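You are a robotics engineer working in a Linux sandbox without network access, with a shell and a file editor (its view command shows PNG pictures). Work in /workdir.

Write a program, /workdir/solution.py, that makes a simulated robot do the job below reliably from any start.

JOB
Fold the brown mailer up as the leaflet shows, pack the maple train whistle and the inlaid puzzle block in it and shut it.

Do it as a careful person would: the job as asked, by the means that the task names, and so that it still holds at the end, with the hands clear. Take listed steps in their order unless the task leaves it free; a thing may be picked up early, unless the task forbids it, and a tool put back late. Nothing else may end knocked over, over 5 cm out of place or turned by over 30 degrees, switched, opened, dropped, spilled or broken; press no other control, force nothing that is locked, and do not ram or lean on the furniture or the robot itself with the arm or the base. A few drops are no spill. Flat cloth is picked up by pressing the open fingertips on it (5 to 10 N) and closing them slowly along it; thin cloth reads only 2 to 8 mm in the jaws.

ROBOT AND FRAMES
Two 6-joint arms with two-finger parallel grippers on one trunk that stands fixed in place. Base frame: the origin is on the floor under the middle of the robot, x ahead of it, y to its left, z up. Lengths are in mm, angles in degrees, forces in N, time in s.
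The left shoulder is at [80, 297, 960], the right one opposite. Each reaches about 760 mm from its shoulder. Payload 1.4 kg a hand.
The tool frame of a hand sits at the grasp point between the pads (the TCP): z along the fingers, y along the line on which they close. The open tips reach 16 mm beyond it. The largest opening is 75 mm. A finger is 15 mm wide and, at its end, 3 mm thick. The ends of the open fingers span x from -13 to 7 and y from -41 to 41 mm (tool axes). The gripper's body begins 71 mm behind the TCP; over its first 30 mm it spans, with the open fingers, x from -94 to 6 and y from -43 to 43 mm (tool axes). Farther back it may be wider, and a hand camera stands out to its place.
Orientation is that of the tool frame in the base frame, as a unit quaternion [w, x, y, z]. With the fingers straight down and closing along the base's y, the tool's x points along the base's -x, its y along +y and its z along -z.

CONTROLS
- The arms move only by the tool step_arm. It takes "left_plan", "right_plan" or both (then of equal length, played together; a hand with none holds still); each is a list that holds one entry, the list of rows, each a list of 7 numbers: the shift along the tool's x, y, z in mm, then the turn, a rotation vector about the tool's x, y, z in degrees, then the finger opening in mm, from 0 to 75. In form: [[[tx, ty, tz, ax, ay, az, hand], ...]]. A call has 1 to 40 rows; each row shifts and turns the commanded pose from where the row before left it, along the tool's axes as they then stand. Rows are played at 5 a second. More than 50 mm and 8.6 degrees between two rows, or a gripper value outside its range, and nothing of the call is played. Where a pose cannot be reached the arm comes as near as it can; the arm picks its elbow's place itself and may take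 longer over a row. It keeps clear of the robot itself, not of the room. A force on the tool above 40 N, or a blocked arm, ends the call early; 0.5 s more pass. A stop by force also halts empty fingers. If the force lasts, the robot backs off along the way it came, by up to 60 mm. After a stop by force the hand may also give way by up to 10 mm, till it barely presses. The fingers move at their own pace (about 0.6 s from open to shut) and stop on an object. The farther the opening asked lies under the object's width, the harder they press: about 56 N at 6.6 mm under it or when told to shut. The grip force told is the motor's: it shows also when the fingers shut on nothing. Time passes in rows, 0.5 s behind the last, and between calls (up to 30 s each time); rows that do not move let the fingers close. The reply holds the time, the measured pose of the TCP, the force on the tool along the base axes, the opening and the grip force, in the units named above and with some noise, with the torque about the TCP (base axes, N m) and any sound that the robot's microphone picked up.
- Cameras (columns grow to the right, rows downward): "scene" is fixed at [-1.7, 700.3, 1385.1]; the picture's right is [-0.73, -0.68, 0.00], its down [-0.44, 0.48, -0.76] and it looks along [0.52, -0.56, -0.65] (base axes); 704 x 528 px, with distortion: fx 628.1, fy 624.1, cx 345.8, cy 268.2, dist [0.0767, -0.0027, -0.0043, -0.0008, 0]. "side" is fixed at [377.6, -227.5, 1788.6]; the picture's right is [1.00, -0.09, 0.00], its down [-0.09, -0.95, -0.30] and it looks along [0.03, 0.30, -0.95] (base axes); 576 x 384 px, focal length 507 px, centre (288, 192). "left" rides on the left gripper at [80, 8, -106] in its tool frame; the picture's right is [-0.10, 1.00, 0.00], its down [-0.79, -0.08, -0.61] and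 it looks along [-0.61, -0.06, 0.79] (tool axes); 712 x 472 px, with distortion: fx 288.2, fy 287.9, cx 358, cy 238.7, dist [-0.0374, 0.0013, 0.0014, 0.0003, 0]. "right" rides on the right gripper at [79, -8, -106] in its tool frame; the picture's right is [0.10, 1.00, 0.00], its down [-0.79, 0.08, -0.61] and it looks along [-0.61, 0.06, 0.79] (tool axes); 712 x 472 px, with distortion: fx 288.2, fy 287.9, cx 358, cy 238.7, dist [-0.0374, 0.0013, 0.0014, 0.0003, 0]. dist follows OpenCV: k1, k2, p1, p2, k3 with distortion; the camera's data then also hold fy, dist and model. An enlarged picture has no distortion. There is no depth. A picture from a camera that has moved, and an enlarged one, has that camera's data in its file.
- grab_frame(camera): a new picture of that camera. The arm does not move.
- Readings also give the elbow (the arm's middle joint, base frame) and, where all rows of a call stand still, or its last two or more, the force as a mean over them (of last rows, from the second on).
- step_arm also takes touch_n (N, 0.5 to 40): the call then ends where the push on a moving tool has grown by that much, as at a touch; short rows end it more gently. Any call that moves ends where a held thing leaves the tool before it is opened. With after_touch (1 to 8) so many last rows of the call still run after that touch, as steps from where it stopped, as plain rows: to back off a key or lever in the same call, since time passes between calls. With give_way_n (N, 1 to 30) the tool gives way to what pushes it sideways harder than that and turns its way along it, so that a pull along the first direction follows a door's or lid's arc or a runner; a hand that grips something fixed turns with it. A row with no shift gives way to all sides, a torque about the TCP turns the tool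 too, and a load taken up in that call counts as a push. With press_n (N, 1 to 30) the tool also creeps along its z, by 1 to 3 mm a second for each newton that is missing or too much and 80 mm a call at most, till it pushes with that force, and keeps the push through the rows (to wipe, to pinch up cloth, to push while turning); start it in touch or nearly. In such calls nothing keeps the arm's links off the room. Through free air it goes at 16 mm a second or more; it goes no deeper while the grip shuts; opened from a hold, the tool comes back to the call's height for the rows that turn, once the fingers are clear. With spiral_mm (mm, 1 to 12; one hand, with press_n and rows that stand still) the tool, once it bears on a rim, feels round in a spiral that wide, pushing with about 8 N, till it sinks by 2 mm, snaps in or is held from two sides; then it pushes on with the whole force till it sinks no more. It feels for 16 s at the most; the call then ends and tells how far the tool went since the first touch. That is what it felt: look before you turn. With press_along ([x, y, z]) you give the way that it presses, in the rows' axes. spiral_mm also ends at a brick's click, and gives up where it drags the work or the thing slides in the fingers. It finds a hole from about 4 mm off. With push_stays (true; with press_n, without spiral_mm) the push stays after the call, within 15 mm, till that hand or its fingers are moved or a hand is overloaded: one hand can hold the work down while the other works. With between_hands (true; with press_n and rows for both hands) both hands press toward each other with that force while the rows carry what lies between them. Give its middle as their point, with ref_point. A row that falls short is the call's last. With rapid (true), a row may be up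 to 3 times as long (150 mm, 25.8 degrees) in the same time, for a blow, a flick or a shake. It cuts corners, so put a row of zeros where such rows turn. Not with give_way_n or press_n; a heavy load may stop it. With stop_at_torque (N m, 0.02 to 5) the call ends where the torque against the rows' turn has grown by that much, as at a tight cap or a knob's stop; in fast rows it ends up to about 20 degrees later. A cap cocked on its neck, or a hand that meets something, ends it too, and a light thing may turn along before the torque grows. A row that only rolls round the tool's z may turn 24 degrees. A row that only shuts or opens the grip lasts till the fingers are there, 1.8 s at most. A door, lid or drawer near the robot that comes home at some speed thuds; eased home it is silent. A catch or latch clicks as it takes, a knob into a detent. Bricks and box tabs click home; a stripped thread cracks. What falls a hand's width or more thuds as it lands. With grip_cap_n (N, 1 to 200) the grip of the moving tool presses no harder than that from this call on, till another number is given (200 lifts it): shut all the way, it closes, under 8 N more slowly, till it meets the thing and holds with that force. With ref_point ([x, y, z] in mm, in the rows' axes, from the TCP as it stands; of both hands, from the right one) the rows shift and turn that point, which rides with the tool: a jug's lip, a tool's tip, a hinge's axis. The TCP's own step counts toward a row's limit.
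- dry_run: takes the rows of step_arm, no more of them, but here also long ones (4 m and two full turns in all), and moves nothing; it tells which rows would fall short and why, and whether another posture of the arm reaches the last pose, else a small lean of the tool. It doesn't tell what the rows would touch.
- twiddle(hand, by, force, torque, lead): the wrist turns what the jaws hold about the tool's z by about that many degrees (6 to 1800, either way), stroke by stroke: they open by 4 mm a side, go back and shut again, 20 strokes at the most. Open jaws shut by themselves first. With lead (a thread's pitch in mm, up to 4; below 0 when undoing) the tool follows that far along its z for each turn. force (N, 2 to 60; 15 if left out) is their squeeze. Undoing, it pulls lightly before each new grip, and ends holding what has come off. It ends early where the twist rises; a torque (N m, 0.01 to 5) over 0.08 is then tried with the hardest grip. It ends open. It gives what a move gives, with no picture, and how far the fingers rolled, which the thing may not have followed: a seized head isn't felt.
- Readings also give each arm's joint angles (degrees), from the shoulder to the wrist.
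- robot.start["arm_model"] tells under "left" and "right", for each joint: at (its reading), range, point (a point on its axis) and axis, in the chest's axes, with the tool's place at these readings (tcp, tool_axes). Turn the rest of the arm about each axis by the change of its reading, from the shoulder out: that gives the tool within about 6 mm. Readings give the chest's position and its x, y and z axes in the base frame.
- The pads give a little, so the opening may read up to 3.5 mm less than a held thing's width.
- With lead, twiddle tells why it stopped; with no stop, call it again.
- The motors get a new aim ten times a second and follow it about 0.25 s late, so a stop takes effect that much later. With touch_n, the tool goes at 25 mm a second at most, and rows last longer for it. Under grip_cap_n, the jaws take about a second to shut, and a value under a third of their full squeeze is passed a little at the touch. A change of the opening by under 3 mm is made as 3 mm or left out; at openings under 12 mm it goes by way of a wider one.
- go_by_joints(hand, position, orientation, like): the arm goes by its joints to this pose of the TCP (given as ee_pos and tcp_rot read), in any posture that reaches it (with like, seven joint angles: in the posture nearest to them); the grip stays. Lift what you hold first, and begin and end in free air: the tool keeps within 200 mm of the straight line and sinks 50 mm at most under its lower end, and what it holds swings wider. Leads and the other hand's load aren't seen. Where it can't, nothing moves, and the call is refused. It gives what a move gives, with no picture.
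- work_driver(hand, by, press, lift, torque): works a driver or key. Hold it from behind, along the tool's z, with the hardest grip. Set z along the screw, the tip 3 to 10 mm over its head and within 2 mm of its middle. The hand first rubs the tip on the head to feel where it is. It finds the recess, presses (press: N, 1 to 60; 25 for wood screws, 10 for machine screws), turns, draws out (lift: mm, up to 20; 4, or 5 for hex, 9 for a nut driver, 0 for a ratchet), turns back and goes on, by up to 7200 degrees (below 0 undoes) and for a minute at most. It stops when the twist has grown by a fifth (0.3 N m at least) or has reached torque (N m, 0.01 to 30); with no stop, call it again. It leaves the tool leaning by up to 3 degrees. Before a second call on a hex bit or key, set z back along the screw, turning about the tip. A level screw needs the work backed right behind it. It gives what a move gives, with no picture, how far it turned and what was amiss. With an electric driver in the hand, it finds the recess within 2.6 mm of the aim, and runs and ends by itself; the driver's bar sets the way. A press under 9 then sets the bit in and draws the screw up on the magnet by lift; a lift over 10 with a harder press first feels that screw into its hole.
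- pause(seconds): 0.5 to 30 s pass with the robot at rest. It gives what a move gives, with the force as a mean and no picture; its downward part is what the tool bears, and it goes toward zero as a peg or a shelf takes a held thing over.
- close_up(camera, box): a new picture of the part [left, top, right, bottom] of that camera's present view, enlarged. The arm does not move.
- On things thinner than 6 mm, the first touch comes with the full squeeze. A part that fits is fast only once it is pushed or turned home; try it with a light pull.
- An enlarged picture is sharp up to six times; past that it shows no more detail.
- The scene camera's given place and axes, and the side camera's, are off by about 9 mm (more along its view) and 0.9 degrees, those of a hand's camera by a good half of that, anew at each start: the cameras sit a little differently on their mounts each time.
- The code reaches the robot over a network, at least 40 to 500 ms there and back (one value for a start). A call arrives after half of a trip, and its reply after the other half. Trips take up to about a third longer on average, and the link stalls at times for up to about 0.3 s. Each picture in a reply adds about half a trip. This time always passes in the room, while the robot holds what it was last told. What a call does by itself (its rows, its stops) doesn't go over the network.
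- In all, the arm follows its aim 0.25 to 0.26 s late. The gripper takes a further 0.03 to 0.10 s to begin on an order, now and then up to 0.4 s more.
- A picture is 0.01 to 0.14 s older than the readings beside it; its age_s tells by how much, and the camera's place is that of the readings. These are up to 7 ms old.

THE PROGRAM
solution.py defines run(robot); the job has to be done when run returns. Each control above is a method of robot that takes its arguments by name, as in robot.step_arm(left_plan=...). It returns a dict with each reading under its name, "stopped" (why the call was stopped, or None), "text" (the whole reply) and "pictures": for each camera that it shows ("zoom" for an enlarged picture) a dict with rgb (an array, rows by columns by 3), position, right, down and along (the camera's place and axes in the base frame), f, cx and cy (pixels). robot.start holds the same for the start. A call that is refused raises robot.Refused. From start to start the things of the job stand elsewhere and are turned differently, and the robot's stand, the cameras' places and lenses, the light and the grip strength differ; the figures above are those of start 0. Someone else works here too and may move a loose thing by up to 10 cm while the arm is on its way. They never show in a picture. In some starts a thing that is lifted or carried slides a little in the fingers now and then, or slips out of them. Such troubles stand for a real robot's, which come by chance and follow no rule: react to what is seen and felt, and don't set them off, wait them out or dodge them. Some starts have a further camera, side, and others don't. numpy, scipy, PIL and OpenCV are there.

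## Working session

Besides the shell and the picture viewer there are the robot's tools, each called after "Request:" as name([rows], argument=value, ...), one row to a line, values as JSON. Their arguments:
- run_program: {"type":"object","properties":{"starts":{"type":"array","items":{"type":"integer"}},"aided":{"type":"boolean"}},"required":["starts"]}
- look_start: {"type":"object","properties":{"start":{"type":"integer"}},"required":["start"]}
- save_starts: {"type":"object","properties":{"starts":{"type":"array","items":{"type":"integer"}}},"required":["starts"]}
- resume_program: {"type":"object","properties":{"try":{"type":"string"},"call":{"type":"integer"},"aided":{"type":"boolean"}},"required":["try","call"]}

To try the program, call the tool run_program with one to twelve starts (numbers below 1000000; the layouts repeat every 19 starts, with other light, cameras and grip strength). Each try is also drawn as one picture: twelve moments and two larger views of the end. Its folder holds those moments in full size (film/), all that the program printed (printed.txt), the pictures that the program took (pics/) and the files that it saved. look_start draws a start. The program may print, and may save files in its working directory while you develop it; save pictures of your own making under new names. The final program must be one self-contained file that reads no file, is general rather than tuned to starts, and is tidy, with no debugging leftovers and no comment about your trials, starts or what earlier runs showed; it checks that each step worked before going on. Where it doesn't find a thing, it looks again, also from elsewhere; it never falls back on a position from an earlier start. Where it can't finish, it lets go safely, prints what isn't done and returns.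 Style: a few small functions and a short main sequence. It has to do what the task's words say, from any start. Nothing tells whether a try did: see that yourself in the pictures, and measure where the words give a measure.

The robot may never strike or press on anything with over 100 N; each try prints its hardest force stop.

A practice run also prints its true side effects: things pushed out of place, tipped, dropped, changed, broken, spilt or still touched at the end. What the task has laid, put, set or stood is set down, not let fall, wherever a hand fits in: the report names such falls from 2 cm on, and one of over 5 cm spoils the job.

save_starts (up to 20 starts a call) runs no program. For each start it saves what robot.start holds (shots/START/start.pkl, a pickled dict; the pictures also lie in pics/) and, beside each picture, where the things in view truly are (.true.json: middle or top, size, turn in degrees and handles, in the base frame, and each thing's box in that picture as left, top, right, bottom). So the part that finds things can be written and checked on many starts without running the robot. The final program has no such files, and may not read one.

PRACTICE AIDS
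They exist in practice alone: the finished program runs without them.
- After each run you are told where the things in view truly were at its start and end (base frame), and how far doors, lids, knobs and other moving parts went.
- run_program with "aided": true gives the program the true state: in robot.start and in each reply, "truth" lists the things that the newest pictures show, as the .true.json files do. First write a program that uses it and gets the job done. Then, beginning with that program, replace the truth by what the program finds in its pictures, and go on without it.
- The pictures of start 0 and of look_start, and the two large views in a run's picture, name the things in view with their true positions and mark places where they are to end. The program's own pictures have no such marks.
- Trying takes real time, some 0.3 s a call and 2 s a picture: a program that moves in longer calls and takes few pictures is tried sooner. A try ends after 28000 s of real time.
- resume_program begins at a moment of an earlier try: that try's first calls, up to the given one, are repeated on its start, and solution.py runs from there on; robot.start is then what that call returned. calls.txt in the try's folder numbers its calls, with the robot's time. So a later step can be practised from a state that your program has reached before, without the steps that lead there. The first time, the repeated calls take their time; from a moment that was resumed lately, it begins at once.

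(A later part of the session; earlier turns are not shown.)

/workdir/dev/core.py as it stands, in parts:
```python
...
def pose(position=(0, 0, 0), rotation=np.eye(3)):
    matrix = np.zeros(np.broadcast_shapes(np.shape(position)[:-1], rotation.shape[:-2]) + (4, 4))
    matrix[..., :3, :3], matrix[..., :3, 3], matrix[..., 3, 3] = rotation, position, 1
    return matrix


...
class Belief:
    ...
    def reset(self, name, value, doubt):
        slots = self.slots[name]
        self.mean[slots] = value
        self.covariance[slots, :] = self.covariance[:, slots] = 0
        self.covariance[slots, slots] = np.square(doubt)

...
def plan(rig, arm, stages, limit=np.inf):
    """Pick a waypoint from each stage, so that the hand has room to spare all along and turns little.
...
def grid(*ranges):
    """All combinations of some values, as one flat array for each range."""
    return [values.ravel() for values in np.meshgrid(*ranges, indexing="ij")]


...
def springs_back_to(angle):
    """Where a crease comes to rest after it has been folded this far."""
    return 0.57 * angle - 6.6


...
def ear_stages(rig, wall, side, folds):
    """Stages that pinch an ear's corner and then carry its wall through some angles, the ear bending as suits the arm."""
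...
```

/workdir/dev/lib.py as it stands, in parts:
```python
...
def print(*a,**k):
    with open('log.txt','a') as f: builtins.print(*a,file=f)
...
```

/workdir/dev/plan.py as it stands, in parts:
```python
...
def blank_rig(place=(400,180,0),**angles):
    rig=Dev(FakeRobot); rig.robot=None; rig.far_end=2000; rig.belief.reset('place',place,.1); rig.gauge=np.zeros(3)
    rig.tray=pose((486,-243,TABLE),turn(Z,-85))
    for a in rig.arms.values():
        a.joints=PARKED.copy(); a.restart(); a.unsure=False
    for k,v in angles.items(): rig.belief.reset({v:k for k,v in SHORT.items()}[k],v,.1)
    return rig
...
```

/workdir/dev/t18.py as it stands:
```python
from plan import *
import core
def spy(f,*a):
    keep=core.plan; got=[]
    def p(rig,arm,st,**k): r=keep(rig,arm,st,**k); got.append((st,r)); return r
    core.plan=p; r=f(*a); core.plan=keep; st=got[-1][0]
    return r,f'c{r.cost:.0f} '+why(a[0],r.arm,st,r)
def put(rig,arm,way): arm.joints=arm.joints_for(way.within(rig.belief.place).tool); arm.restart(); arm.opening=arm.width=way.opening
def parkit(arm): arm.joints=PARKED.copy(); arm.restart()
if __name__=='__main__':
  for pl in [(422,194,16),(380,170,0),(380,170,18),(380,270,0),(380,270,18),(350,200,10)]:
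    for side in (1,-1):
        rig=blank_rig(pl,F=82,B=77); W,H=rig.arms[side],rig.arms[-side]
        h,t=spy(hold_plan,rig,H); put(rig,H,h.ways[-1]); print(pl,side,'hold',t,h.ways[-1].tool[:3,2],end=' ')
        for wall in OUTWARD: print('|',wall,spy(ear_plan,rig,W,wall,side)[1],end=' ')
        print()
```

```bash
cd /workdir; grep -h resync runs/061_start*/log.txt | head -5; for s in 20 23; do echo == $s; grep -A40 "MARK side right" runs/061_start$s/log.txt | sed 's/F=8.*|/|/' | cut -c1-170; done
```

```text
resync left [ 0.1 -0.4 -0.3  0.1  0.4  0.1]
resync right [ 0.1 -0.2 -0.2  0.2  0.1 -0.1]
resync right [ 0.1  0.4 -0.4  0.3  0.   0.2]
resync left [-0.  -0.7  0.   0.2 -0.1 -0.2]
resync right [ 0.1 -0.4 -0.2 -0.2  0.3 -0.1]
== 20
MARK side right 428 t=1635 | [416. 200.   1.] z745 t3 03:21
[430] away l[-67.3  46.9  73.4] F[ 0 -1 -2] w32/0 | [414. 200.   1.] z741 t0
[438] t=1675 seen | [414. 200.   1.] z741 t0
--- drag [380.  65. -30.]
pinch right [15. 18. 14. 14. 14. 14. 14. 10.] 0.3
[446] shut r[ 56.3 -67.7  97.3] F[-2 -1  1] w2/57 | [412. 201.   1.] z742 t1
[447] dragged r[ 56.6 -71.   99. ] F[ 0  2 -3] w2/57 | [374.  66. -30.] z744 t1
[449] away r[  57.5 -112.8  108.2] F[ 1  2 -4] w32/0 | [375.  66. -30.] z741 t0
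[458] t=1743 seen | [407.  12.  -2.] z741 t0
--- drag [380.  65. -30.]
pinch right [ 7. 11.  9.  9.  9.  9.  9.  9.] 0.6
[467] shut r[ 56.9 -67.9 100.5] F[-1 -1  2] w2/57 | [404.  14.  -2.] z743 t1
[468] dragged r[ 59.3 -66.6 100.7] F[1 1 0] w2/57 | [382.  67. -30.] z742 t0
[470] away r[  60.2 -110.8  110.1] F[ 1  1 -2] w32/0 | [383.  67. -29.] z741 t0
[479] t=1811 seen | [403.  28.  -9.] z741 t0
--- drag [380.  65. -30.]
pinch right [10. 18.  9.  9.  9.  9.  9.  9.] 0.5
[488] shut r[ 62. -66. 106.] F[-2 -1  1] w2/57 | [407.  30.  -9.] z742 t0
[489] dragged r[ 64.8 -65.1 105.8] F[1 1 0] w2/57 | [388.  65. -30.] z742 t0
[491] away r[  64.2 -105.1  118.7] F[ 1  1 -1] w32/0 | [389.  65. -30.] z741 t0
[500] t=1878 seen | [408.  27. -10.] z741 t0
--- drag [380.  65. -30.]
pinch right [10. 19.  9.  9.  9.  9.  9.  9.] 0.5
[509] shut r[ 62.6 -66.2 105.3] F[-1 -1  1] w2/57 | [413.  29. -10.] z742 t1
[510] dragged r[ 64.7 -63.3 105. ] F[1 1 0] w2/57 | [389.  66. -30.] z742 t0
[512] away r[  63.4 -106.6  114.7] F[-1  2 -3] w32/0 | [390.  67. -30.] z741 t0
[521] t=1946 seen | [409.  28. -10.] z741 t0
UNFINISHED the mailer does not move to where it can be worked on | [409.  28. -10.] z741 t0
== 23
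MARK side right 365 t=1354 | [401. 242.   5.] z742 t0 03:17
[367] away l[-62.8  58.2  73.7] F[ 0  0 -1] w32/0 | [401. 242.   5.] z741 t0
[375] t=1394 seen | [401. 242.   5.] z741 t0
--- drag [380.  90. -30.]
pinch right [22. 19.  9.  9.  8.  9.  9.  9.] 0.5
[382] shut r[ 58.1 -67.6  99.3] F[-2 -2  1] w2/58 | [399. 243.   5.] z742 t1
[383] dragged r[ 59.3 -70.   99.8] F[ 0  1 -1] w2/58 | [377.  94. -29.] z742 t0
[385] away r[  58.3 -113.5  113.4] F[ 1  2 -1] w32/0 | [378.  94. -29.] z741 t0
[393] t=1460 seen | [381.  67. -15.] z741 t0
--- drag [380.  90. -30.]
pinch right [23.  8.  8.  9.  9.  9.  9.  9.] 0.5
[402] shut r[ 60.2 -68.1 105.1] F[-1 -1  2] w2/58 | [383.  68. -15.] z742 t1
[403] dragged r[ 63.4 -67.  106.9] F[ 1  1 -1] w2/58 | [386.  91. -30.] z742 t0
[405] away r[  61.  -110.2  115. ] F[ 0  2 -1] w32/0 | [386.  91. -30.] z741 t0
[413] t=1525 seen | [385.  69. -18.] z741 t0
--- drag [380.  90. -30.]
pinch right [21. 11.  9.  9.  9.  9.  9.  9.] 0.5
[422] shut r[ 63.8 -66.8 110.8] F[-1 -1  1] w2/58 | [391.  68. -18.] z742 t0
[423] dragged r[ 65.3 -65.8 112.5] F[ 2  1 -2] w2/58 | [388.  89. -30.] z742 t0
[425] away r[  63.8 -107.4  125.3] F[1 1 0] w32/0 | [388.  89. -30.] z741 t0
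[433] t=1590 seen | [386.  68. -19.] z741 t0
--- drag [380.  90. -30.]
pinch right [20. 12.  9.  9.  9.  9.  9.  9.] 0.4
[442] shut r[ 61.6 -65.5 110.4] F[-1 -1  1] w2/58 | [391.  69. -19.] z741 t0
[443] dragged r[ 64.1 -64.8 112.4] F[ 1  1 -1] w2/58 | [388.  91. -30.] z743 t1
[445] away r[  61.9 -109.3  120.9] F[ 1  2 -2] w32/0 | [388.  91. -30.] z741 t0
[453] t=1654 seen | [387.  70. -18.] z741 t0
UNFINISHED the mailer does not move to where it can be worked on | [387.  70. -18.] z741 t0
```

```bash
cd /workdir; for s in 21 24; do echo == $s; grep -A400 "MARK begun" runs/061_start$s/log.txt | grep -v "^resync" | cut -c1-170 | head -42; done
```

```text
== 21
MARK begun 35 t=102  | [371. 273.   8.] z741 t0 03:01
--- raise_wall back
choices [('left', 1, 70, 5), ('right', 1, 70, 155307), ('left', -1, 73, 5), ('right', -1, 73, 52847)]
pry left [21. 23. 23. 25. 31. 14. 26. 28.] 5.0
[42] caught l[  84.9 -122.2    2.3] F[ 3 -3 11] w60/8  | [371. 270.   8.] z742 t0
[43] leant l[  85.5 -100.6   14.5] F[ 1 -3  7] w29/0 Rb=9 | [371. 275.   8.] z742 t0
[52] t=168 seen Rb=9 | [369. 278.   8.] z742 t0
--- raise_wall back
choices [('left', 1, 70, 5), ('right', 1, 70, 155307), ('left', -1, 73, 5), ('right', -1, 73, 67211)]
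pry left [22. 23. 24. 26. 31. 14. 26. 29.] 5.0
[60] caught l[  84.7 -123.5    2.2] F[ 2 -3 11] w57/6 Rb=10 | [370. 275.   8.] z742 t0
[61] leant l[  85.2 -108.4   23.1] F[-1 -4 11] w50/8 Rb=66 | [370. 277.   8.] z742 t0
[70] t=236 seen Rb=30 | [369. 277.   8.] z742 t0
--- raise_wall back
pinch right [21.  4. 13. 25. 27.  9.] 1.7
[76] shut r[  83.  -120.    18.6] F[-4 -2  2] w2/55 Rb=34 | [368. 276.   8.] z741 t0
[77] fold 42 r[  59.4 -112.3   37. ] F[2 0 3] w2/55 B=41 Rb=53 | [370. 280.   7.] z741 t0
[81] away r[  44.9 -142.6   56. ] F[ 3  2 -2] w32/0 B=17 Rb=31 | [352. 291.   3.] z742 t0
[89] t=319 seen B=17 Rb=31 | [352. 291.   3.] z742 t0
--- raise_wall back
pinch left [-4.  2.  5. 11.  9.  6.  4.  4.  4.  4.  5.] 18.5
[96] shut l[  68.2 -106.2   31.3] F[ 3 -2 -1] w2/55 B=23 Rb=56 | [302. 245.  25.] z742 t0
[97] fold 153 l[  29.2 -110.6   19.6] F[ 1 -3  0] w2/54 B=23 lid=3 Rb=155 | [433.  70. -27.] z748 t6
[101] away l[  41.  -136.8   66.4] F[ 0  0 -2] w32/0 B=24 Rb=93 | [368.  71. -65.] z742 t0
[110] t=419 seen B=24 Rb=93 | [368.  71. -65.] z742 t0
--- raise_wall back
pinch left [ 6. 13. 13. 21. 21. 20. 13.] 2.9
[116] shut l[ 69.  -97.4  34.2] F[2 1 0] w0/40 B=24 Rb=93 | [368.  71. -65.] z742 t0
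[118] away l[ 68.6 -90.5  77.8] F[0 0 0] w32/0 B=24 Rb=93 | [368.  71. -65.] z742 t0
[126] t=477 seen B=24 Rb=93 | [368.  71. -65.] z742 t0
--- raise_wall back
pinch left [ 6. 13. 13. 21. 21. 20. 13.] 2.9
[132] shut l[  71.5 -101.1   36.2] F[2 0 0] w0/40 B=24 Rb=93 | [368.  71. -65.] z742 t0
[134] away l[ 70.8 -92.8  80.1] F[1 1 0] w32/0 B=24 Rb=93 | [368.  71. -65.] z742 t0
[142] t=535 seen B=24 Rb=93 | [368.  71. -65.] z742 t0
--- raise_wall back
pinch left [ 6. 13. 13. 21. 21. 20. 13.] 2.9
[149] shut l[ 68.8 -99.4  32.5] F[1 0 0] w0/38 B=24 Rb=93 | [368.  71. -65.] z742 t0
[151] away l[ 68.3 -90.8  78. ] F[ 0  0 -1] w32/0 B=24 Rb=93 | [368.  71. -65.] z742 t0
[159] t=594 seen B=24 Rb=93 | [368.  71. -65.] z742 t0
--- raise_wall back
pinch left [ 6. 13. 13. 21. 21. 20. 13.] 2.9
== 24
MARK begun 34 t=110  | [389. 175. -37.] z741 t0 03:01
--- raise_wall back
choices [('left', 1, 41, 5), ('right', 1, 41, 111507), ('left', -1, 70, 5), ('right', -1, 70, 44098)]
pry left [32. 28. 28. 31. 31.  9.  9. 22.] 5.1
[42] caught l[  81.4 -121.9    3. ] F[ 0 -2 11] w59/7  | [388. 173. -37.] z742 t0
[43] leant l[  81.7 -101.6   15.7] F[-3 -3 11] w32/0 Rb=12 | [389. 175. -37.] z742 t0
[52] t=186 seen Rb=12 | [389. 176. -37.] z742 t0
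--- raise_wall back
choices [('left', 1, 70, 5), ('right', 1, 70, 111507), ('left', -1, 70, 5), ('right', -1, 70, 44107)]
pry left [21. 22. 23. 26. 31. 14. 26. 37.] 5.1
[61] caught l[ 83.  121.7   1. ] F[ 3  3 10] w59/5 Rb=12 | [391. 178. -37.] z742 t0
[62] leant l[83.1 96.7  7.9] F[-3  2  8] w12/0 Lb=4 Rb=12 | [389. 176. -37.] z742 t0
[71] t=264 seen Lb=4 Rb=12 | [387. 174. -37.] z742 t0
--- raise_wall back
choices [('left', 1, 70, 5), ('right', 1, 70, 111507), ('left', -1, 76, 5), ('right', -1, 76, 44085)]
pry left [32. 28. 28. 31. 31. 10. 10. 22.] 5.0
[80] caught l[  84.2 -122.3    2.9] F[ 1 -3 12] w58/6 Lb=4 Rb=12 | [385. 171. -37.] z742 t0
[81] leant l[  84.  -106.7   24.3] F[-4 -3 12] w48/6 Lb=4 Rb=68 | [387. 174. -37.] z742 t0
[90] t=340 seen Lb=4 Rb=32 | [387. 175. -37.] z742 t0
--- raise_wall back
pinch right [-3. -1. 21. 21. 21. 21. 21. 21.  9.] 19.3
[96] shut r[  80.  -102.5   34.1] F[ 0 -2  1] w2/55 Lb=4 Rb=68 | [391. 184. -39.] z741 t0
   >> 97 right hand out of reach, approached as far as the arm can: row 18 (row 18: the arm would meet the robot's body; short by 5.0 mm and 4.0 degrees)
   >> 98 right hand out of reach, approached as far as the arm can: row 1 (row 1: the arm would meet the robot's body; short by 17.0 mm and 4.0 degrees)
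   >> 99 right hand out of reach, approached as far as the arm can: row 1 (row 1: the arm would meet the robot's body; short by 18.0 mm and 4.0 degrees)
[99] fold 84 r[  29.8 -103.1   39.2] F[-1 -3  8] w2/55 B=81 Lb=4 Rb=66 | [396. 183. -40.] z743 t1
   >> 101 right hand out of reach, approached as far as the arm can: row 1 (row 1: the arm would meet the robot's body; short by 15.0 mm and 4.0 degrees)
   >> 102 right hand out of reach, approached as far as the arm can: row 1 (row 1: the arm would meet the robot's body; short by 14.0 mm and 4.0 degrees)
   >> 103 right hand out of reach, approached as far as the arm can: row 1 (row 1: the arm would meet the robot's body; short by 15.0 mm and 4.0 degrees)
[105] away r[  38.1 -128.7   49.5] F[0 2 0] w32/0 B=37 Lb=4 Rb=28 | [422. 191. -60.] z778 t38
[114] t=435 seen B=37 Lb=4 Rb=28 | [422. 191. -60.] z778 t38
--- raise_wall back
pinch left [ 3.  7.  4.  4.  5.  6.  8.  9. 10.  5.] 8.9
[121] shut l[  78.  -113.1   29. ] F[-3  1  2] w0/42 B=37 Lb=4 Rb=22 | [438. 211. -66.] z778 t38
[123] away l[  96.4 -137.9   61.2] F[-1  1  0] w32/0 B=37 Lb=4 Rb=27 | [438. 211. -66.] z778 t38
[132] t=511 seen B=37 Lb=4 Rb=27 | [438. 211. -66.] z778 t38
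--- raise_wall back
pinch left [ 3. -1.  0.  4.  4.  5.  6.  8.  9. 10. 11.] 9.7
[142] shut l[  83.8 -113.5   26.8] F[-3  1  2] w0/42 B=37 Lb=4 Rb=27 | [455. 230. -72.] z778 t38
[144] away l[  89.2 -126.1   66.5] F[-1  1 -1] w32/0 B=37 Lb=4 Rb=27 | [455. 230. -72.] z778 t38
[153] t=591 seen B=37 Lb=4 Rb=27 | [455. 230. -72.] z778 t38
--- raise_wall back
```

```bash
cd /workdir; cat > dev/walls.sh <<'EOF'
for d in "$@"; do echo -n "$(basename $d): "; awk '/MARK begun/{p=1} /MARK walls/{exit} p' $d/log.txt | grep -E "^--- (raise|drag)|^pinch|^pry|fold [0-9]|seen|MOVED" | awk '
/^--- raise_wall/{printf "\n   %s ", substr($3,1,1)} /^--- drag/{printf "\n   D "} /^pry/{printf "pry-%s ", substr($2,1,1)} /^pinch/{printf "%s c%s ", substr($2,1,1), $NF}
/fold [0-9]/{match($0,/ (F|B)=[0-9]+[^|]*/); printf "f%s[%s] ", $3, substr($0,RSTART+1,RLENGTH-2)} /MOVED/{printf "MOVED "}
/seen/{sub(/.*seen /,""); gsub(/\. +/," "); gsub(/z74[12] t0/,""); printf "-> %s", $0}' | head -${N:-9}; echo; done
EOF
bash dev/walls.sh runs/061_start{19,20,22,23,25,26,27,29,34,37} | cut -c1-150
```

```text
061_start19: 
   b pry-l -> Rb=24 | [315 256 -24.] 
   b r c14.0 f70[B=69 Rb=30] -> B=34 Rb=25 | [313 263 -26.] 
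   b l c13.3 f146[F=3 B=140 Lb=-6 Rb=-38] -> B=82 Rb=-14 | [314 265 -27.] 
   D r c0.4 -> B=72 Rb=-14 | [420 189 -17.] 
   f pry-l -> B=72 Lf=6 Rb=-14 | [421 188 -17.] 
   f pry-l -> B=72 Lf=28 Rb=-14 | [421 187 -17.] 
   f l c9.4 f140[F=137 B=71 Lf=-33 Rb=-13] -> F=82 B=72 Lf=-6 Rb=-13 | [427 185 -15.] 
061_start20: 
   b pry-l -> Lb=4 | [331 100 -13.] 
   b pry-l -> Lb=6 | [331 101 -13.] 
   b pry-l -> Lb=6 Rb=7 | [331 102 -13.] 
   b pry-l -> Lb=6 Rb=28 | [332 105 -13.] 
   b r c11.3 f84[B=84 Lb=6 RO=3 Rb=48] -> B=43 Lb=6 Rb=29 | [338 132 -23.] 
   b l c8.6 f153[F=7 B=142 Lb=-8 Rb=-26] -> B=86 Lb=-9 | [336 132 -26.] 
   D r c0.4 -> B=76 Lb=-9 | [425 185 -17.] 
   f pry-l -> B=76 Lb=-9 | [425 184 -17.] 

061_start22: 
   b pry-l -> Lb=25 | [466 239 37.] 
   b l c6.9 f70[B=68 Lb=48] -> B=33 Lb=26 | [465 219 45.] 
   b l c12.1 f153[F=3 B=145 Lb=-30 Rb=-15] -> B=88 Lb=-7 Rb=-15 | [457 211 42.] 
   D l c1.4 -> B=87 Lb=-7 Rb=-15 | [416 238 25.] 
   f pry-l -> B=85 Lb=-7 Rf=5 Rb=-15 | [415 240 25.] 
   f pry-l -> B=84 Lb=-7 Rf=28 Rb=-15 | [414 240 24.] 
   f r c8.6 f112[F=106 B=83 Lb=-7 Rf=-10 Rb=-15] -> F=63 B=82 Lb=-7 Rf=8 Rb=-15 | [414 241 26.] 
061_start23: 
   b pry-l -> Lb=7 | [332 274 16.] 
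   b pry-l -> Lb=28 | [332 274 16.] 
   b l c10.6 f70[B=70 Lb=48] -> B=34 Lb=28 | [328 261 24.] 
   b l c9.1 f153[F=4 B=144 Lb=-34 Rb=-13] -> B=88 Lb=-10 Rb=-13 | [322 260 21.] 
   D l c0.1 -> B=87 Lb=-10 Rb=-13 | [423 229 20.] 
   f pry-l -> B=85 Lb=-10 Rf=12 Rb=-13 | [422 232 20.] 
   f pry-l -> B=84 Lb=-10 Rf=33 Rb=-13 | [422 233 19.] 
   f r c6.4 f112[F=110 B=83 Lb=-10 Rf=-6 Rb=-13] -> F=65 B=83 Lb=-10 Rf=14 Rb=-13 | [425 233 21.] 
061_start25: 
   b pry-l -> Lb=5 | [398 59 -13.] 
   b pry-l -> Lb=27 | [397 59 -12.] 
   b l c4.5 f56[B=53 Lb=62] -> B=23 Lb=35 | [371 37 -3.] 
   b l c14.3 f153[B=144 Lb=-25 Rb=-11] -> B=87 Lb=-4 Rb=-12 | [357 35 -4.] 
   D r c0.5 -> B=76 Lb=-4 Rb=-12 | [422 186 -18.] 
   f pry-l -> B=76 Lf=24 Lb=-4 Rb=-12 | [421 185 -17.] 
   f l c12.1 f140[F=137 B=76 Lf=-34 Lb=-4 Rb=-12] -> F=82 B=77 Lf=-3 Lb=-4 Rb=-12 | [436 185 -16.] 
061_start26: 
   b pry-l -> Rb=12 | [263 117 2.] 
   b pry-l -> Rb=31 | [263 118 2.] 
   b r c2.9 f70[B=68 Rb=46] -> B=33 Rb=32 | [250 125 0.] 
   b l c19.1 f145[B=134 lid=-3 Lb=-33 Rb=3 RW=-5] -> B=77 Lb=-13 Rb=11 | [219 144 -15.] 
   D r c0.6 -> B=69 Lb=-13 Rb=11 | [420 188 -17.] 
   f pry-l -> B=69 Lf=9 Lb=-13 Rb=11 | [421 187 -17.] 
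   f pry-l -> B=68 Lf=30 Lb=-13 Rb=11 | [421 186 -17.] 
   f l c14.5 f140[F=136 B=69 Lf=-34 Lb=-13 Rb=12] -> F=81 B=70 Lf=-6 Lb=-13 Rb=12 | [425 182 -16.] 
061_start27: 
   b pry-l -> Rb=5 | [328 241 22.] 
   b pry-l -> Rb=25 | [327 245 22.] 
   b r c2.1 f42[B=41 Rb=52] -> B=18 Rb=26 | [302 263 14.] z759 t17
   b l c17.2 f153[B=84 LW=-54 RO=-21 Rf=-25 Rb=74] -> B=43 LW=-30 RO=-3 Rf=-5 Rb=41 | [245 151 71.] z744 t1
   b l c2.7 f85[B=83 Lb=-7 LW=-36 Rb=65] -> B=42 LW=-30 RO=-4 Rf=-5 Rb=41 | [238 138 67.] z744 t1
   b l c11.9 f98[B=93 Lb=-21 LW=-41 Rb=59] -> B=48 Lb=-6 LW=-30 RO=-3 Rf=-4 Rb=41 | [227 126 61.] z743 t1
   b r c12.3 f153[B=142 lid=-32 Lb=-7 LW=-45 RO=4 Rf=4 Rb=-24] -> B=82 lid=-18 Lb=-4 LW=-30 Rb=-5 | [224 160 45.] 
   D l c1208.4 -> B=71 lid=-15 Lb=-4 LW=-18 Rb=-5 | [240 116 54.] 

061_start29: 
   b pry-l -> Lb=7 | [466 206 32.] 
   b pry-l -> Lb=28 | [467 205 32.] 
   b l c7.8 f70[B=69 Lb=77] -> B=34 Lb=44 | [471 182 41.] 
   b l c22.8 f153[F=4 B=144 Lb=-23 Rb=-13] -> B=88 Lb=-5 Rb=-13 | [466 166 37.] 
   D l c0.7 -> B=86 Lb=-4 Rb=-13 | [421 208 23.] 
   f pry-l -> B=84 Lb=-4 Rf=10 Rb=-13 | [421 212 22.] 
   f pry-l -> B=84 Lb=-4 Rf=27 Rb=-13 | [420 213 22.] 
   f r c7.3 f112[F=110 B=82 Lb=-4 Rf=-9 Rb=-13] -> F=65 B=82 Lb=-4 Rf=8 Rb=-13 | [421 218 24.] 
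061_start34: 
   b pry-l -> Lb=24 | [419 31 4.] 
   b l c2.5 f56[B=54 Lb=61] -> B=24 Lb=34 | [395 15 12.] 
   b l c20.3 f153[B=144 Lb=-26 Rb=-12] -> B=88 Lb=4 Rb=-13 | [356 14 -9.] 
   D r c0.6 -> B=76 Lb=4 Rb=-13 | [425 184 -17.] 
   f pry-l -> B=76 Lb=3 Rb=-13 | [425 184 -17.] 
   f pry-l -> B=77 Lf=6 Lb=3 Rb=-13 | [426 182 -17.] 
   f pry-l -> B=77 Lf=28 Lb=3 Rb=-13 | [426 181 -17.] 
   f l c18.6 f140[F=137 B=78 Lf=-33 Lb=3 Rb=-13] -> F=82 B=79 Lf=-6 Lb=3 Rb=-13 | [436 182 -14.] 
061_start37: 
   b pry-l ->  | [274 169 27.] 
   b pry-l -> Lb=8 | [275 163 25.] 
   b pry-l -> Lb=8 Rb=6 | [270 171 26.] 
   b pry-l -> Lb=8 Rb=28 | [267 176 26.] 
   b r c3.0 f56[B=55 Lb=8 Rb=64] -> B=24 Lb=8 Rb=36 | [234 190 17.] 
   b l c14.8 f137[B=137 Rb=-34] -> B=80 | [249 212 2.] 
   D l c2.5 -> B=76 | [416 185 19.] 
   f pry-l -> B=75 | [414 191 18.] 
```

```bash
cd /workdir; for s in 26 37 29; do echo == $s; grep -A400 "MARK ears" runs/061_start$s/log.txt | grep -v "^resync\|latch room\|^pinch" | sed 's/ z74[12] t0//' | cut -c1-190 | head -24; done; echo == 19;  grep -A400 "MARK side left" runs/061_start19/log.txt | grep -v "^resync\|latch room\|^pinch" | sed 's/ z74[12] t0//; s/LO=90.*Lb=90//' | cut -c1-190 | tail -14
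```

```text
== 26
MARK ears 295 t=1110 F=87 B=66 Lf=91 Lb=94 Rf=94 Rb=86 | [393. 195.   0.] 03:14
--- fold_side left
[302] shut l[50.5 95.2 37.7] F[-2  0  1] w2/58 F=88 B=66 Lf=91 Lb=94 Rf=94 Rb=86 | [394. 194.   0.]
[303] beyond l[38.9 94.8 30.5] F[-1  0  6] w2/58 F=87 B=92 Lf=91 Lb=91 Rf=94 Rb=86 | [397. 193.  -1.]
[306] away l[10.6 93.2 66.2] F[ 3  1 -2] w32/0 F=87 B=78 Lf=91 Lb=91 Rf=94 Rb=86 | [397. 193.  -1.]
side [14. 12. 20. 20. 28. 30. 18. 13. 13. 15. 12. 14. 14. 13. 13. 13. 22.] 2.467457396867249
[312] under l[  0.2 210.2  12.3] F[ 3  4 -2] w0/45 F=86 B=77 Lf=90 Lb=91 RO=5 Rf=94 Rb=86 | [391. 189.   0.] z754 t6
[314] over l[ 7.5 74.7 65. ] F[-1  0  3] w56/1 F=88 B=76 LO=90 LT=60 LI=13 Lf=91 Lb=96 Rf=94 Rb=86 | [393. 188.   0.]
[315] shut l[12.3 91.4 21.5] F[-6  0 12] w9/55 r[-63.6 -35.2  33.5] F[-2 -4  6] w3/58 F=88 B=78 LO=91 LT=53 LI=125 Lf=90 Lb=90 Rf=94 Rb=86 | [394. 188.  -1.]
MARK squeezed left 315 t=1158 F=88 B=78 LO=91 LT=53 LI=125 Lf=90 Lb=90 Rf=94 Rb=86 | [394. 188.  -1.] 03:15
[316] lean 0 l[11.5 92.1 21.2] F[-5  0 14] w8/53 F=88 B=79 LO=90 LT=55 LI=124 Lf=90 Lb=90 Rf=94 Rb=86 | [394. 188.  -1.]
[317] lean 4 l[11.6 91.1 20.9] F[-6  5 18] w8/53 F=88 B=81 LO=90 LT=57 LI=122 Lf=90 Lb=90 Rf=94 Rb=86 | [394. 188.  -1.]
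[318] lean 8 l[11.6 91.3 20.6] F[-8 10 23] w9/58 F=88 B=82 LO=90 LT=58 LI=121 Lf=90 Lb=90 Rf=94 Rb=86 | [394. 188.  -1.]
[319] lean 12 l[11.1 92.1 19.8] F[-7 13 25] w12/58 F=88 B=82 LO=90 LT=61 LI=118 Lf=90 Lb=90 Rf=94 Rb=86 | [394. 188.  -1.]
[320] lean 16 l[ 9.5 93.1 17. ] F[-7 13 26] w15/58 F=88 B=82 LO=90 LT=64 LI=116 Lf=90 Lb=90 Rf=94 Rb=86 | [394. 188.  -1.]
[321] lean 20 l[10.4 93.7 17. ] F[-8 15 25] w18/59 F=88 B=82 LO=90 LT=66 LI=114 Lf=90 Lb=90 Rf=94 Rb=86 | [394. 187.  -1.]
[322] lean 24 l[10.7 94.4 16.9] F[-8 16 26] w22/58 F=88 B=83 LO=90 LT=68 LI=112 Lf=90 Lb=90 Rf=94 Rb=86 | [395. 187.  -1.]
[324] out l[ 6.5 91.1 90.5] F[ 0  0 -2] w28/0 F=87 B=77 LO=52 LT=37 LI=71 Lf=90 Lb=88 Rf=94 Rb=86 | [395. 189.   0.]
[329] t=1192 seen F=87 B=77 LO=52 LT=37 LI=71 Lf=90 Lb=88 Rf=94 Rb=86 | [395. 189.   0.]
UNFINISHED the left side wall does not stay folded F=87 B=77 LO=52 LT=37 LI=71 Lf=90 Lb=88 Rf=94 Rb=86 | [395. 189.   0.]
== 37
MARK ears 363 t=1265 F=88 B=68 Lf=94 Lb=86 Rf=88 Rb=90 | [391. 194.   3.] 03:17
--- fold_side left
[369] shut l[43.5 97.9 36.4] F[-2  0  1] w2/59 F=88 B=68 Lf=94 Lb=86 Rf=88 Rb=90 | [391. 194.   3.]
[370] beyond l[29.7 96.5 27.1] F[0 0 2] w2/59 F=88 B=92 Lf=94 Lb=90 Rf=88 Rb=90 | [391. 194.   3.]
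[373] away l[ 4.7 96.4 65.6] F[2 1 0] w32/0 F=88 B=81 Lf=94 Lb=86 Rf=88 Rb=90 | [391. 194.   3.]
side [14. 20. 23. 28. 34. 30. 17. 12. 16. 14. 11. 13. 13. 12. 12. 12. 20.] 2.4260106267254566
[382] under l[  1.2 207.   12.8] F[ 2  2 -2] w0/45 F=84 B=80 Lf=94 Lb=86 RO=6 Rf=88 Rb=90 | [390. 191.   3.] z756 t7
[384] over l[-0.1 72.1 61.1] F[0 1 4] w57/0 F=87 B=79 LO=90 LT=62 LI=14 Lf=94 Lb=96 Rf=88 Rb=90 | [394. 190.   2.]
[385] shut l[ 1.  93.  14.8] F[-4  1  8] w8/59 r[-59.4 -33.6  31.6] F[-2 -4  6] w2/59 F=87 B=81 LO=90 LT=59 LI=121 Lf=90 Lb=90 Rf=88 Rb=90 | [394. 190.   2.]
MARK squeezed left 385 t=1312 F=87 B=81 LO=90 LT=59 LI=121 Lf=90 Lb=90 Rf=88 Rb=90 | [394. 190.   2.] 03:17
[386] lean 0 l[ 0.2 93.4 14.6] F[0 0 8] w8/59 F=87 B=82 LO=90 LT=59 LI=121 Lf=90 Lb=90 Rf=88 Rb=90 | [394. 190.   2.]
[387] lean 4 l[-0.6 92.5 14. ] F[-4  5 13] w9/59 F=87 B=82 LO=90 LT=60 LI=120 Lf=90 Lb=90 Rf=88 Rb=90 | [394. 190.   2.]
[388] lean 8 l[-0.6 92.5 13.8] F[-3 11 16] w9/59 F=87 B=82 LO=90 LT=62 LI=118 Lf=90 Lb=90 Rf=88 Rb=90 | [394. 190.   2.]
[389] lean 12 l[-0.6 93.  13.2] F[-8 15 23] w12/59 F=87 B=82 LO=90 LT=64 LI=116 Lf=90 Lb=90 Rf=88 Rb=90 | [395. 190.   2.]
[390] lean 16 l[-0.8 93.9 12.4] F[-6 16 24] w15/59 F=87 B=82 LO=90 LT=67 LI=113 Lf=90 Lb=90 Rf=88 Rb=90 | [395. 190.   2.]
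[391] lean 20 l[-0.4 94.3 12.3] F[-6 16 24] w18/59 F=87 B=83 LO=90 LT=69 LI=111 Lf=90 Lb=90 Rf=88 Rb=90 | [395. 189.   2.]
[392] lean 24 l[-0.1 95.2 11.7] F[-6 16 25] w22/59 F=87 B=83 LO=90 LT=71 LI=109 Lf=90 Lb=90 Rf=88 Rb=90 | [395. 189.   2.]
[394] out l[-0.3 91.3 86.4] F[ 0 -1 -1] w28/0 F=87 B=80 LO=52 LT=39 LI=71 Lf=90 Lb=86 Rf=88 Rb=90 | [395. 191.   2.]
[399] t=1347 seen F=87 B=80 LO=52 LT=39 LI=71 Lf=90 Lb=86 Rf=88 Rb=90 | [395. 191.   2.]
UNFINISHED the left side wall does not stay folded F=87 B=80 LO=52 LT=39 LI=71 Lf=90 Lb=86 Rf=88 Rb=90 | [395. 191.   2.]
== 29
MARK ears 300 t=1088 F=87 B=68 Lf=94 Lb=90 Rf=90 Rb=88 | [393. 200.   5.] 03:14
--- fold_side left
[307] shut l[46.1 96.1 35.6] F[-1  0  1] w2/57 F=87 B=68 Lf=94 Lb=91 Rf=90 Rb=88 | [393. 200.   5.]
[308] beyond l[32.6 95.2 27.8] F[0 1 3] w2/57 F=87 B=92 Lf=94 Lb=90 Rf=90 Rb=88 | [393. 200.   5.]
[311] away l[ 6.6 95.  64.1] F[ 1  0 -2] w32/0 F=87 B=86 Lf=94 Lb=90 Rf=90 Rb=88 | [393. 200.   5.]
side [ 9. 15. 23. 22. 29. 25. 18. 13. 17. 14. 12. 14. 14. 13. 13. 13. 21.] 2.3642194246311963
[317] under l[  1.  212.8  10. ] F[ 3  2 -2] w0/43 F=81 B=83 Lf=94 Lb=90 Rf=90 Rb=88 | [393. 191.   5.] z748 t6
[319] over l[-9.9 78.8 55.4] F[0 1 1] w57/0 F=86 B=82 Lf=94 Lb=90 Rf=90 Rb=88 | [397. 201.   5.] z745 t2
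[320] shut l[-6.7 94.2  5.4] F[-1 -1  1] w2/57 r[-57.  -34.9  33. ] F[-1 -3  4] w3/57 F=86 B=82 Lf=90 Lb=90 Rf=90 Rb=88 | [397. 198.   5.]
MARK squeezed left 320 t=1135 F=86 B=82 Lf=90 Lb=90 Rf=90 Rb=88 | [397. 198.   5.] 03:15
[321] lean 0 l[-7.5 94.4  5.1] F[2 0 3] w2/57 F=86 B=82 Lf=90 Lb=90 Rf=90 Rb=88 | [397. 198.   5.]
[322] lean 4 l[-8.7 93.   4.4] F[0 3 7] w2/57 F=86 B=82 Lf=91 Lb=90 Rf=90 Rb=88 | [397. 198.   5.]
[323] lean 8 l[-8.9 92.6  4. ] F[-2 10 12] w3/57 F=87 B=82 Lf=91 Lb=90 Rf=90 Rb=88 | [397. 198.   5.]
[324] lean 12 l[-9.3 91.8  3.4] F[-5 16 17] w5/57 F=87 B=82 Lf=92 Lb=90 Rf=90 Rb=88 | [397. 197.   6.]
[325] lean 16 l[-9.4 92.   3.7] F[-8 18 22] w8/57 F=87 B=82 Lf=92 Lb=90 Rf=90 Rb=88 | [398. 196.   6.]
[326] lean 20 l[-8.5 92.6  4.5] F[-8 18 23] w11/57 F=86 B=82 Lf=93 Lb=90 Rf=90 Rb=88 | [398. 196.   6.]
[327] lean 24 l[-8.3 94.   5.6] F[-8 18 25] w15/57 F=86 B=82 Lf=93 Lb=90 Rf=90 Rb=88 | [399. 195.   6.]
[329] out l[-0.2 94.3 86.2] F[ 0 -1 -1] w28/0 F=86 B=82 Lf=90 Lb=90 Rf=90 Rb=88 | [398. 196.   6.]
[334] t=1169 seen F=86 B=82 Lf=90 Lb=90 Rf=90 Rb=88 | [398. 197.   6.]
UNFINISHED the left side wall does not stay folded F=86 B=82 Lf=90 Lb=90 Rf=90 Rb=88 | [398. 197.   6.]
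== 19
--- take_hold left
[337] shut l[-61.1  44.   31.7] F[2 1 0] w2/56 F=87 B=88  Rf=92 Rb=87 | [391. 201.  -1.] z742 t1
[342] t=1269 seen F=88 B=88  Rf=92 Rb=87 | [391. 201.  -1.] z742 t1
side [14.  7.  7. 40. 50. 28. 19. 12. 15. 13. 12. 10. 10. 10. 10. 10. 13.] 3.013039575032602
[349] under r[   1.3 -209.3   13.3] F[-1 -1  2] w0/39 F=88 B=88  Rf=92 Rb=87 | [390. 202.  -2.] z755 t8
[351] over r[  0.7 -79.   58. ] F[ 0 -2  2] w57/0 F=87 B=88  RO=90 RT=69 RI=12 Rf=92 Rb=90 | [391. 204.  -1.]
[352] shut r[  2.3 -93.1  17.7] F[1 3 2] w9/56 l[-61.3  47.6  31.4] F[1 1 3] w2/56 F=87 B=88  RO=90 RT=70 RI=110 Rf=90 Rb=90 | [391. 205.   0.]
MARK squeezed right 352 t=1294 F=87 B=88  RO=90 RT=70 RI=110 Rf=90 Rb=90 | [391. 205.   0.] 03:17
[353] lean 0 r[ -0.5 -92.5  15.9] F[3 3 9] w8/55 F=87 B=88  RO=90 RT=70 RI=110 Rf=90 Rb=90 | [392. 205.   0.]
[354] lean 4 r[ -2.2 -91.6  14.8] F[-1 -4 11] w9/56 F=87 B=88  RO=90 RT=72 RI=108 Rf=90 Rb=90 | [392. 205.   0.]
   >> 355 right hand out of reach, approached as far as the arm can: row 1 (row 1: the arm would meet the other arm; short by 4.0 mm and 2.0 degrees)
[357] out r[ -17.8 -110.8   32.4] F[-3 -1 -3] w29/0 F=88 B=88  RO=90 RT=70 RI=107 Rf=90 Rb=90 | [387. 195.  -2.] z745 t2
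[363] t=1326 seen F=88 B=88  RO=90 RT=70 RI=64 Rf=89 Rb=87 | [388. 198.  -2.] z743 t1
UNFINISHED the right side wall does not stay folded F=88 B=88  RO=90 RT=70 RI=64 Rf=89 Rb=87 | [388. 198.  -2.] z743 t1
```

```bash
cd /workdir; for s in 22 29 26; do echo == $s; awk '/MARK walls/{p=1} /MARK ears/{print; exit} p' runs/061_start$s/log.txt | grep -E "seen|swept|away|dragged|MARK" | sed 's/ z74[12] t0//; s/ [lr]\[.*w[0-9]*\/[0-9]*//' | cut -c1-120; done
```

```text
== 22
MARK walls 163 t=638 F=63 B=82 Lb=-7 Rf=8 Rb=-15 | [414. 241.  26.] 03:07
[171] dragged F=62 B=83 Lb=-7 Rf=8 Rb=-15 | [394. 207.   2.]
[173] away F=62 B=84 Lb=-7 Rf=8 Rb=-15 | [394. 207.   2.]
[181] t=698 seen F=62 B=84 Lb=-7 Rf=7 Rb=-15 | [390. 209.   5.]
[193] t=736 seen F=86 B=82 Lb=-7 Rf=7 Rb=-15 | [394. 211.   6.]
[201] swept F=86 B=82 Lb=-7 Rf=152 Rb=-15 | [394. 211.   6.]
[207] t=803 seen F=87 B=82 Lb=-7 Rf=91 Rb=-15 | [394. 211.   6.]
[215] swept F=87 B=88 Lb=-7 Rf=91 Rb=17 RW=-5 | [394. 218.   9.]
[221] t=872 seen F=88 B=88 Lb=-7 Rf=90 | [388. 210.   6.]
[227] swept F=88 B=96 Lb=-7 Rf=90 Rb=22 RW=-4 | [389. 217.   9.]
[233] t=938 seen F=89 B=88 Lb=-7 Rf=90 Rb=6 | [384. 209.   6.]
[240] swept F=89 B=91 Lb=-7 Rf=90 Rb=72 | [386. 218.   9.]
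[246] t=1006 seen F=89 B=88 Lb=-7 Rf=90 Rb=42 | [386. 216.   8.]
[252] swept F=89 B=73 Lb=-7 Rf=90 Rb=149 | [387. 215.   8.]
[258] t=1072 seen F=89 B=73 Lb=-7 Rf=90 Rb=89 | [387. 215.   8.]
[260] away F=63 B=74 Lb=-7 Rf=90 Rb=89 | [398. 218.   5.]
[268] t=1113 seen F=63 B=74 Lb=-7 Rf=90 Rb=89 | [398. 218.   5.]
[281] t=1150 seen F=86 B=75 Lb=-7 Rf=90 Rb=89 | [398. 218.   6.]
[288] swept F=86 B=75 Lf=162 Lb=-7 Rf=90 Rb=89 | [399. 218.   6.]
[294] t=1212 seen F=86 B=75 Lf=97 Lb=-6 Rf=90 Rb=89 | [399. 218.   6.]
[302] swept F=86 B=75 Lf=97 Lb=150 Rf=90 Rb=89 | [399. 218.   6.]
[308] t=1273 seen F=86 B=75 Lf=97 Lb=90 Rf=90 Rb=89 | [399. 218.   6.]
MARK ears 308 t=1273 F=86 B=75 Lf=97 Lb=90 Rf=90 Rb=89 | [399. 218.   6.] 03:16
== 29
MARK walls 179 t=632 F=65 B=82 Lb=-4 Rf=8 Rb=-13 | [421. 218.  24.] 03:08
[189] dragged F=64 B=82 Lb=-4 Rf=8 Rb=-13 | [390. 190.   1.]
[191] away F=64 B=82 Lb=-4 Rf=8 Rb=-13 | [390. 190.   1.]
[199] t=688 seen F=64 B=83 Lb=-4 Rf=8 Rb=-13 | [386. 193.   4.]
[210] t=719 seen F=86 B=82 Lb=-4 Rf=8 Rb=-13 | [390. 194.   5.]
[218] swept F=86 B=82 Lb=-4 Rf=152 Rb=-13 | [390. 194.   5.]
[224] t=781 seen F=86 B=82 Lb=-4 Rf=91 Rb=-13 | [390. 194.   5.]
[230] swept F=87 B=90 Lb=-4 Rf=91 Rb=68 | [391. 199.   7.]
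[236] t=842 seen F=87 B=87 Lb=-4 Rf=91 Rb=44 | [390. 198.   6.]
[243] swept F=87 B=75 Lb=-4 Rf=91 Rb=148 | [390. 198.   6.]
[249] t=904 seen F=87 B=75 Lb=-4 Rf=91 Rb=89 | [390. 197.   6.]
[251] away F=65 B=75 Lb=-4 Rf=91 Rb=89 | [394. 198.   5.]
[259] t=942 seen F=65 B=75 Lb=-4 Rf=91 Rb=89 | [394. 198.   5.]
[271] t=973 seen F=86 B=76 Lb=-4 Rf=91 Rb=89 | [392. 200.   6.]
[280] swept F=86 B=76 Lf=157 Lb=-4 Rf=91 Rb=88 | [393. 200.   5.]
[286] t=1032 seen F=87 B=76 Lf=94 Lb=-4 Rf=91 Rb=88 | [393. 200.   5.]
[294] swept F=87 B=68 Lf=94 Lb=151 Rf=90 Rb=88 | [393. 200.   5.]
[300] t=1088 seen F=87 B=68 Lf=94 Lb=90 Rf=90 Rb=88 | [393. 200.   5.]
MARK ears 300 t=1088 F=87 B=68 Lf=94 Lb=90 Rf=90 Rb=88 | [393. 200.   5.] 03:14
== 26
MARK walls 185 t=700 F=81 B=70 Lf=-6 Lb=-13 Rb=12 | [425. 182. -16.] 03:09
[193] dragged F=81 B=71 Lf=-6 Lb=-13 Rb=12 | [387. 194.   0.]
[195] away F=81 B=71 Lf=-6 Lb=-13 Rb=12 | [387. 194.   0.]
[204] t=761 seen F=81 B=71 Lf=-6 Lb=-13 Rb=12 | [387. 194.   0.]
[216] t=792 seen F=86 B=70 Lf=-6 Lb=-13 Rb=12 | [391. 193.  -1.]
[224] swept F=86 B=70 Lf=-6 Lb=-13 Rf=157 Rb=12 | [392. 193.   0.]
[231] t=861 seen F=86 B=70 Lf=-6 Lb=-13 Rf=94 Rb=12 | [392. 193.  -1.]
[240] swept F=86 B=67 Lf=-6 Lb=-13 Rf=94 Rb=144 | [392. 194.   0.]
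[246] t=924 seen F=86 B=67 Lf=-6 Lb=-13 Rf=94 Rb=86 | [392. 194.   0.]
[248] away F=81 B=67 Lf=-6 Lb=-13 Rf=94 Rb=86 | [392. 194.   0.]
[256] t=963 seen F=81 B=67 Lf=-6 Lb=-13 Rf=94 Rb=86 | [392. 194.   0.]
[267] t=992 seen F=87 B=68 Lf=-6 Lb=-13 Rf=94 Rb=86 | [393. 194.   0.]
[274] swept F=87 B=68 Lf=152 Lb=-13 Rf=94 Rb=86 | [394. 194.   0.]
[280] t=1049 seen F=87 B=68 Lf=91 Lb=-13 Rf=94 Rb=86 | [394. 194.   0.]
[289] swept F=87 B=66 Lf=91 Lb=157 Rf=94 Rb=86 | [393. 195.   0.]
[295] t=1110 seen F=87 B=66 Lf=91 Lb=94 Rf=94 Rb=86 | [393. 195.   0.]
MARK ears 295 t=1110 F=87 B=66 Lf=91 Lb=94 Rf=94 Rb=86 | [393. 195.   0.] 03:14
```

```bash
cd /workdir; for s in 19 20 22 23 25 34; do echo -n "== $s"; awk '/MARK ears/{p=1} /MARK side right/{exit} p' runs/061_start$s/log.txt | python3 -c "
import sys,re
side='L'
for l in sys.stdin:
    if 'fold_side' in l: side=l.split()[-1][0].upper(); print('\n  ',side,end=' ')
    m=re.match(r'\[\d+\] (under|over|shut|lean \d+|out) [lr]\[(.*?)\]',l)
    if m and (m[1]!='shut' or side+'T=' in l):
        T=re.search(side+r'T=(\d+)',l); z=re.search(r'z(\d+) t(\d+)',l); B=re.search(r'B=(\d+)',l)
        print(m[1].replace('lean ','')[:2]+':'+(f'z{z[1]}t{z[2]}B{B[1]}' if m[1]=='under' else (T[1] if T else '90'))+(f'(z{m[2].split()[2]})' if m[1]=='shut' else ''),end=' ')
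    if 'latch room' in l: print('r'+l.split()[-1],end=' ')
    if 'click' in l: print('CLICK',end=' ')
    if 'out of reach' in l: print('REFUSED',end=' ')
print()"; done
```

```text
== 19
   L un:z754t6B82 ov:58 sh:71(z12.7) r27 0:71 r27 4:73 r28 8:74 r28 12:78 r29 CLICK 16:81 r23 ou:76 
   R un:z755t8B88 ov:69 sh:70(z17.7) r26 0:70 r13 4:72 r0 REFUSED ou:70 
== 20
   L un:z755t7B85 ov:67 sh:72(z9.2) r27 0:72 r28 4:74 r28 8:76 r29 12:79 r30 CLICK 16:82 r23 ou:79 
   R un:z755t7B88 ov:72 sh:70(z19.9) r30 0:70 r22 4:72 r13 8:76 r1 CLICK 12:81 r-29 ou:79 
== 22
   L un:z756t7B86 ov:64 sh:70(z13.4) r28 0:70 r28 4:72 r29 8:74 r30 CLICK 12:80 r31 ou:78 
   R un:z753t7B88 ov:56 sh:74(z19.2) r31 0:74 r24 4:76 r15 CLICK 8:80 r4 ou:76 
== 23
   L un:z755t7B86 ov:64 sh:71(z13.2) r28 0:71 r28 4:73 r28 8:75 r28 12:77 r29 CLICK 16:81 r22 ou:78 
   R un:z755t7B88 ov:72 sh:71(z8.6) r18 0:71 r7 4:72 r-11 ou:74 
== 25
   L un:z755t6B86 ov:66 sh:70(z10.9) r28 0:70 r28 4:72 r29 8:74 r30 12:78 r31 CLICK 16:81 r18 ou:79 
   R un:z753t7B88 ov:74 sh:72(z16.9) r36 0:72 r28 4:74 r15 8:77 r1 CLICK 12:81 r-13 ou:79 
== 34
   L un:z758t7B84 ov:64 sh:70(z11.5) r32 0:70 r31 4:72 r31 8:73 r31 12:77 r31 CLICK 16:81 r22 ou:79 
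   R un:z754t7B88 ov:71 sh:69(z17.) r25 0:69 r11 4:72 r-3 ou:74 
```

```bash
cd /workdir/dev; cat > t33.py <<'EOF'
from t18 import *
def best(rig,wall,side,arm,hs):
    folds=np.r_[rig.belief[wall]+hs:146:14,153]; st=ear_stages(rig,wall,side,folds); p=plan(rig,arm,st,limit=25)
    n=len(p.ways)-2
    if n<2: return 0,'-'
    fam=st[0].families[p.picks[0]]
    bends=grid(range(30,111,10),(1,-1),range(-40,81,5))[2]
    return folds[n-1],f'f{folds[n-1]:.0f} c{p.cost:.0f} s{fam} b{bends[p.picks[1]]}..{bends[p.picks[-1]]} m{min(p.spares):.0f}'
if __name__=='__main__':
 for pl in eval(sys.argv[1]):
    rig=blank_rig(pl,Lb=27); rig.tray=pose((0,-900,0)); f,t=best(rig,'back',1,rig.left,0); out=[t]
    rig.belief.reset('back',springs_back_to(f),.1); rig.belief.reset('left back ear',28,.1)
    for hs in (0,15): out.append(best(rig,'back',1,rig.left,hs)[1])
    print(pl,*out,sep=' | ',flush=True)
EOF
(python3 t33.py "[(x,y,h) for x in (300,) for y in (200,270) for h in (15,25,35,45,60,75)]" > /tmp/a1 & python3 t33.py "[(x,y,h) for x in (390,) for y in (200,270) for h in (15,25,35,45,60,75)]" > /tmp/a2; wait); cat /tmp/a1 /tmp/a2
```

```text
(300, 200, 15) | f84 c20 s-60 b60..35 m-4 | f139 c5 s40 b25..-30 m4 | f140 c6 s40 b25..-30 m4
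(300, 200, 25) | f56 c5 s-70 b40..20 m-2 | f137 c9 s40 b20..-35 m-2 | f138 c12 s40 b20..-35 m-5
(300, 200, 35) | f42 c14 s-60 b60..80 m-4 | f129 c10 s40 b20..-35 m-3 | f130 c9 s40 b20..-35 m-1
(300, 200, 45) | f28 c12 s-60 b60..75 m-4 | f37 c13 s-60 b55..80 m-3 | f38 c12 s-50 b55..80 m-0
(300, 200, 60) | f28 c21 s-60 b75..80 m-3 | f37 c16 s-50 b70..80 m-3 | f38 c22 s-50 b80..80 m-2
(300, 200, 75) | - | - | -
(300, 270, 15) | f70 c12 s-70 b50..35 m-1 | f145 c10 s50 b30..-40 m-4 | f132 c6 s40 b30..-10 m4
(300, 270, 25) | f56 c8 s-70 b40..20 m-2 | f137 c11 s50 b25..-35 m-2 | f138 c11 s40 b25..-35 m-5
(300, 270, 35) | f42 c16 s-60 b60..80 m-4 | f59 c19 s50 b25..5 m-7 | f130 c9 s40 b25..-35 m-1
(300, 270, 45) | f28 c12 s-60 b60..75 m-4 | f37 c13 s-60 b55..80 m-3 | f38 c9 s40 b20..30 m-5
(300, 270, 60) | f28 c21 s-60 b75..80 m-3 | f37 c16 s-50 b70..80 m-3 | f38 c22 s-50 b80..80 m-2
(300, 270, 75) | - | - | -
(390, 200, 15) | f70 c10 s-80 b35..80 m-5 | f153 c16 s50 b25..-25 m-4 | f153 c7 s40 b20..-15 m4
(390, 200, 25) | f70 c5 s-70 b40..50 m1 | f153 c11 s40 b20..-35 m-4 | f153 c8 s40 b15..-30 m4
(390, 200, 35) | f84 c14 s-60 b60..80 m-4 | f153 c7 s40 b10..-40 m4 | f153 c8 s40 b10..-40 m4
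(390, 200, 45) | f84 c12 s-60 b60..80 m-4 | f153 c12 s40 b10..-40 m-4 | f153 c13 s40 b5..-40 m-4
(390, 200, 60) | f84 c12 s-60 b60..75 m-4 | f125 c18 s40 b5..-30 m-5 | f126 c17 s40 b0..-30 m-3
(390, 200, 75) | f84 c15 s-60 b60..70 m-4 | f83 c16 s-50 b65..80 m-4 | f84 c18 s-50 b65..80 m4
(390, 270, 15) | f70 c16 s-80 b50..80 m-5 | f153 c25 s50 b30..-25 m-7 | f153 c8 s40 b30..-15 m-0
(390, 270, 25) | f70 c10 s-80 b35..80 m-5 | f153 c12 s50 b25..-25 m-4 | f153 c7 s40 b20..-25 m4
(390, 270, 35) | f70 c6 s-70 b40..50 m-0 | f153 c9 s40 b20..-35 m-3 | f153 c8 s40 b20..-35 m4
(390, 270, 45) | f84 c15 s-60 b60..80 m-4 | f153 c7 s40 b15..-40 m4 | f153 c8 s40 b15..-40 m4
(390, 270, 60) | f84 c12 s-60 b60..80 m-4 | f139 c10 s40 b10..-35 m-1 | f140 c11 s40 b5..-35 m-1
(390, 270, 75) | f84 c15 s-60 b60..75 m-4 | f83 c16 s-50 b65..80 m-4 | f84 c18 s-50 b65..80 m4
```

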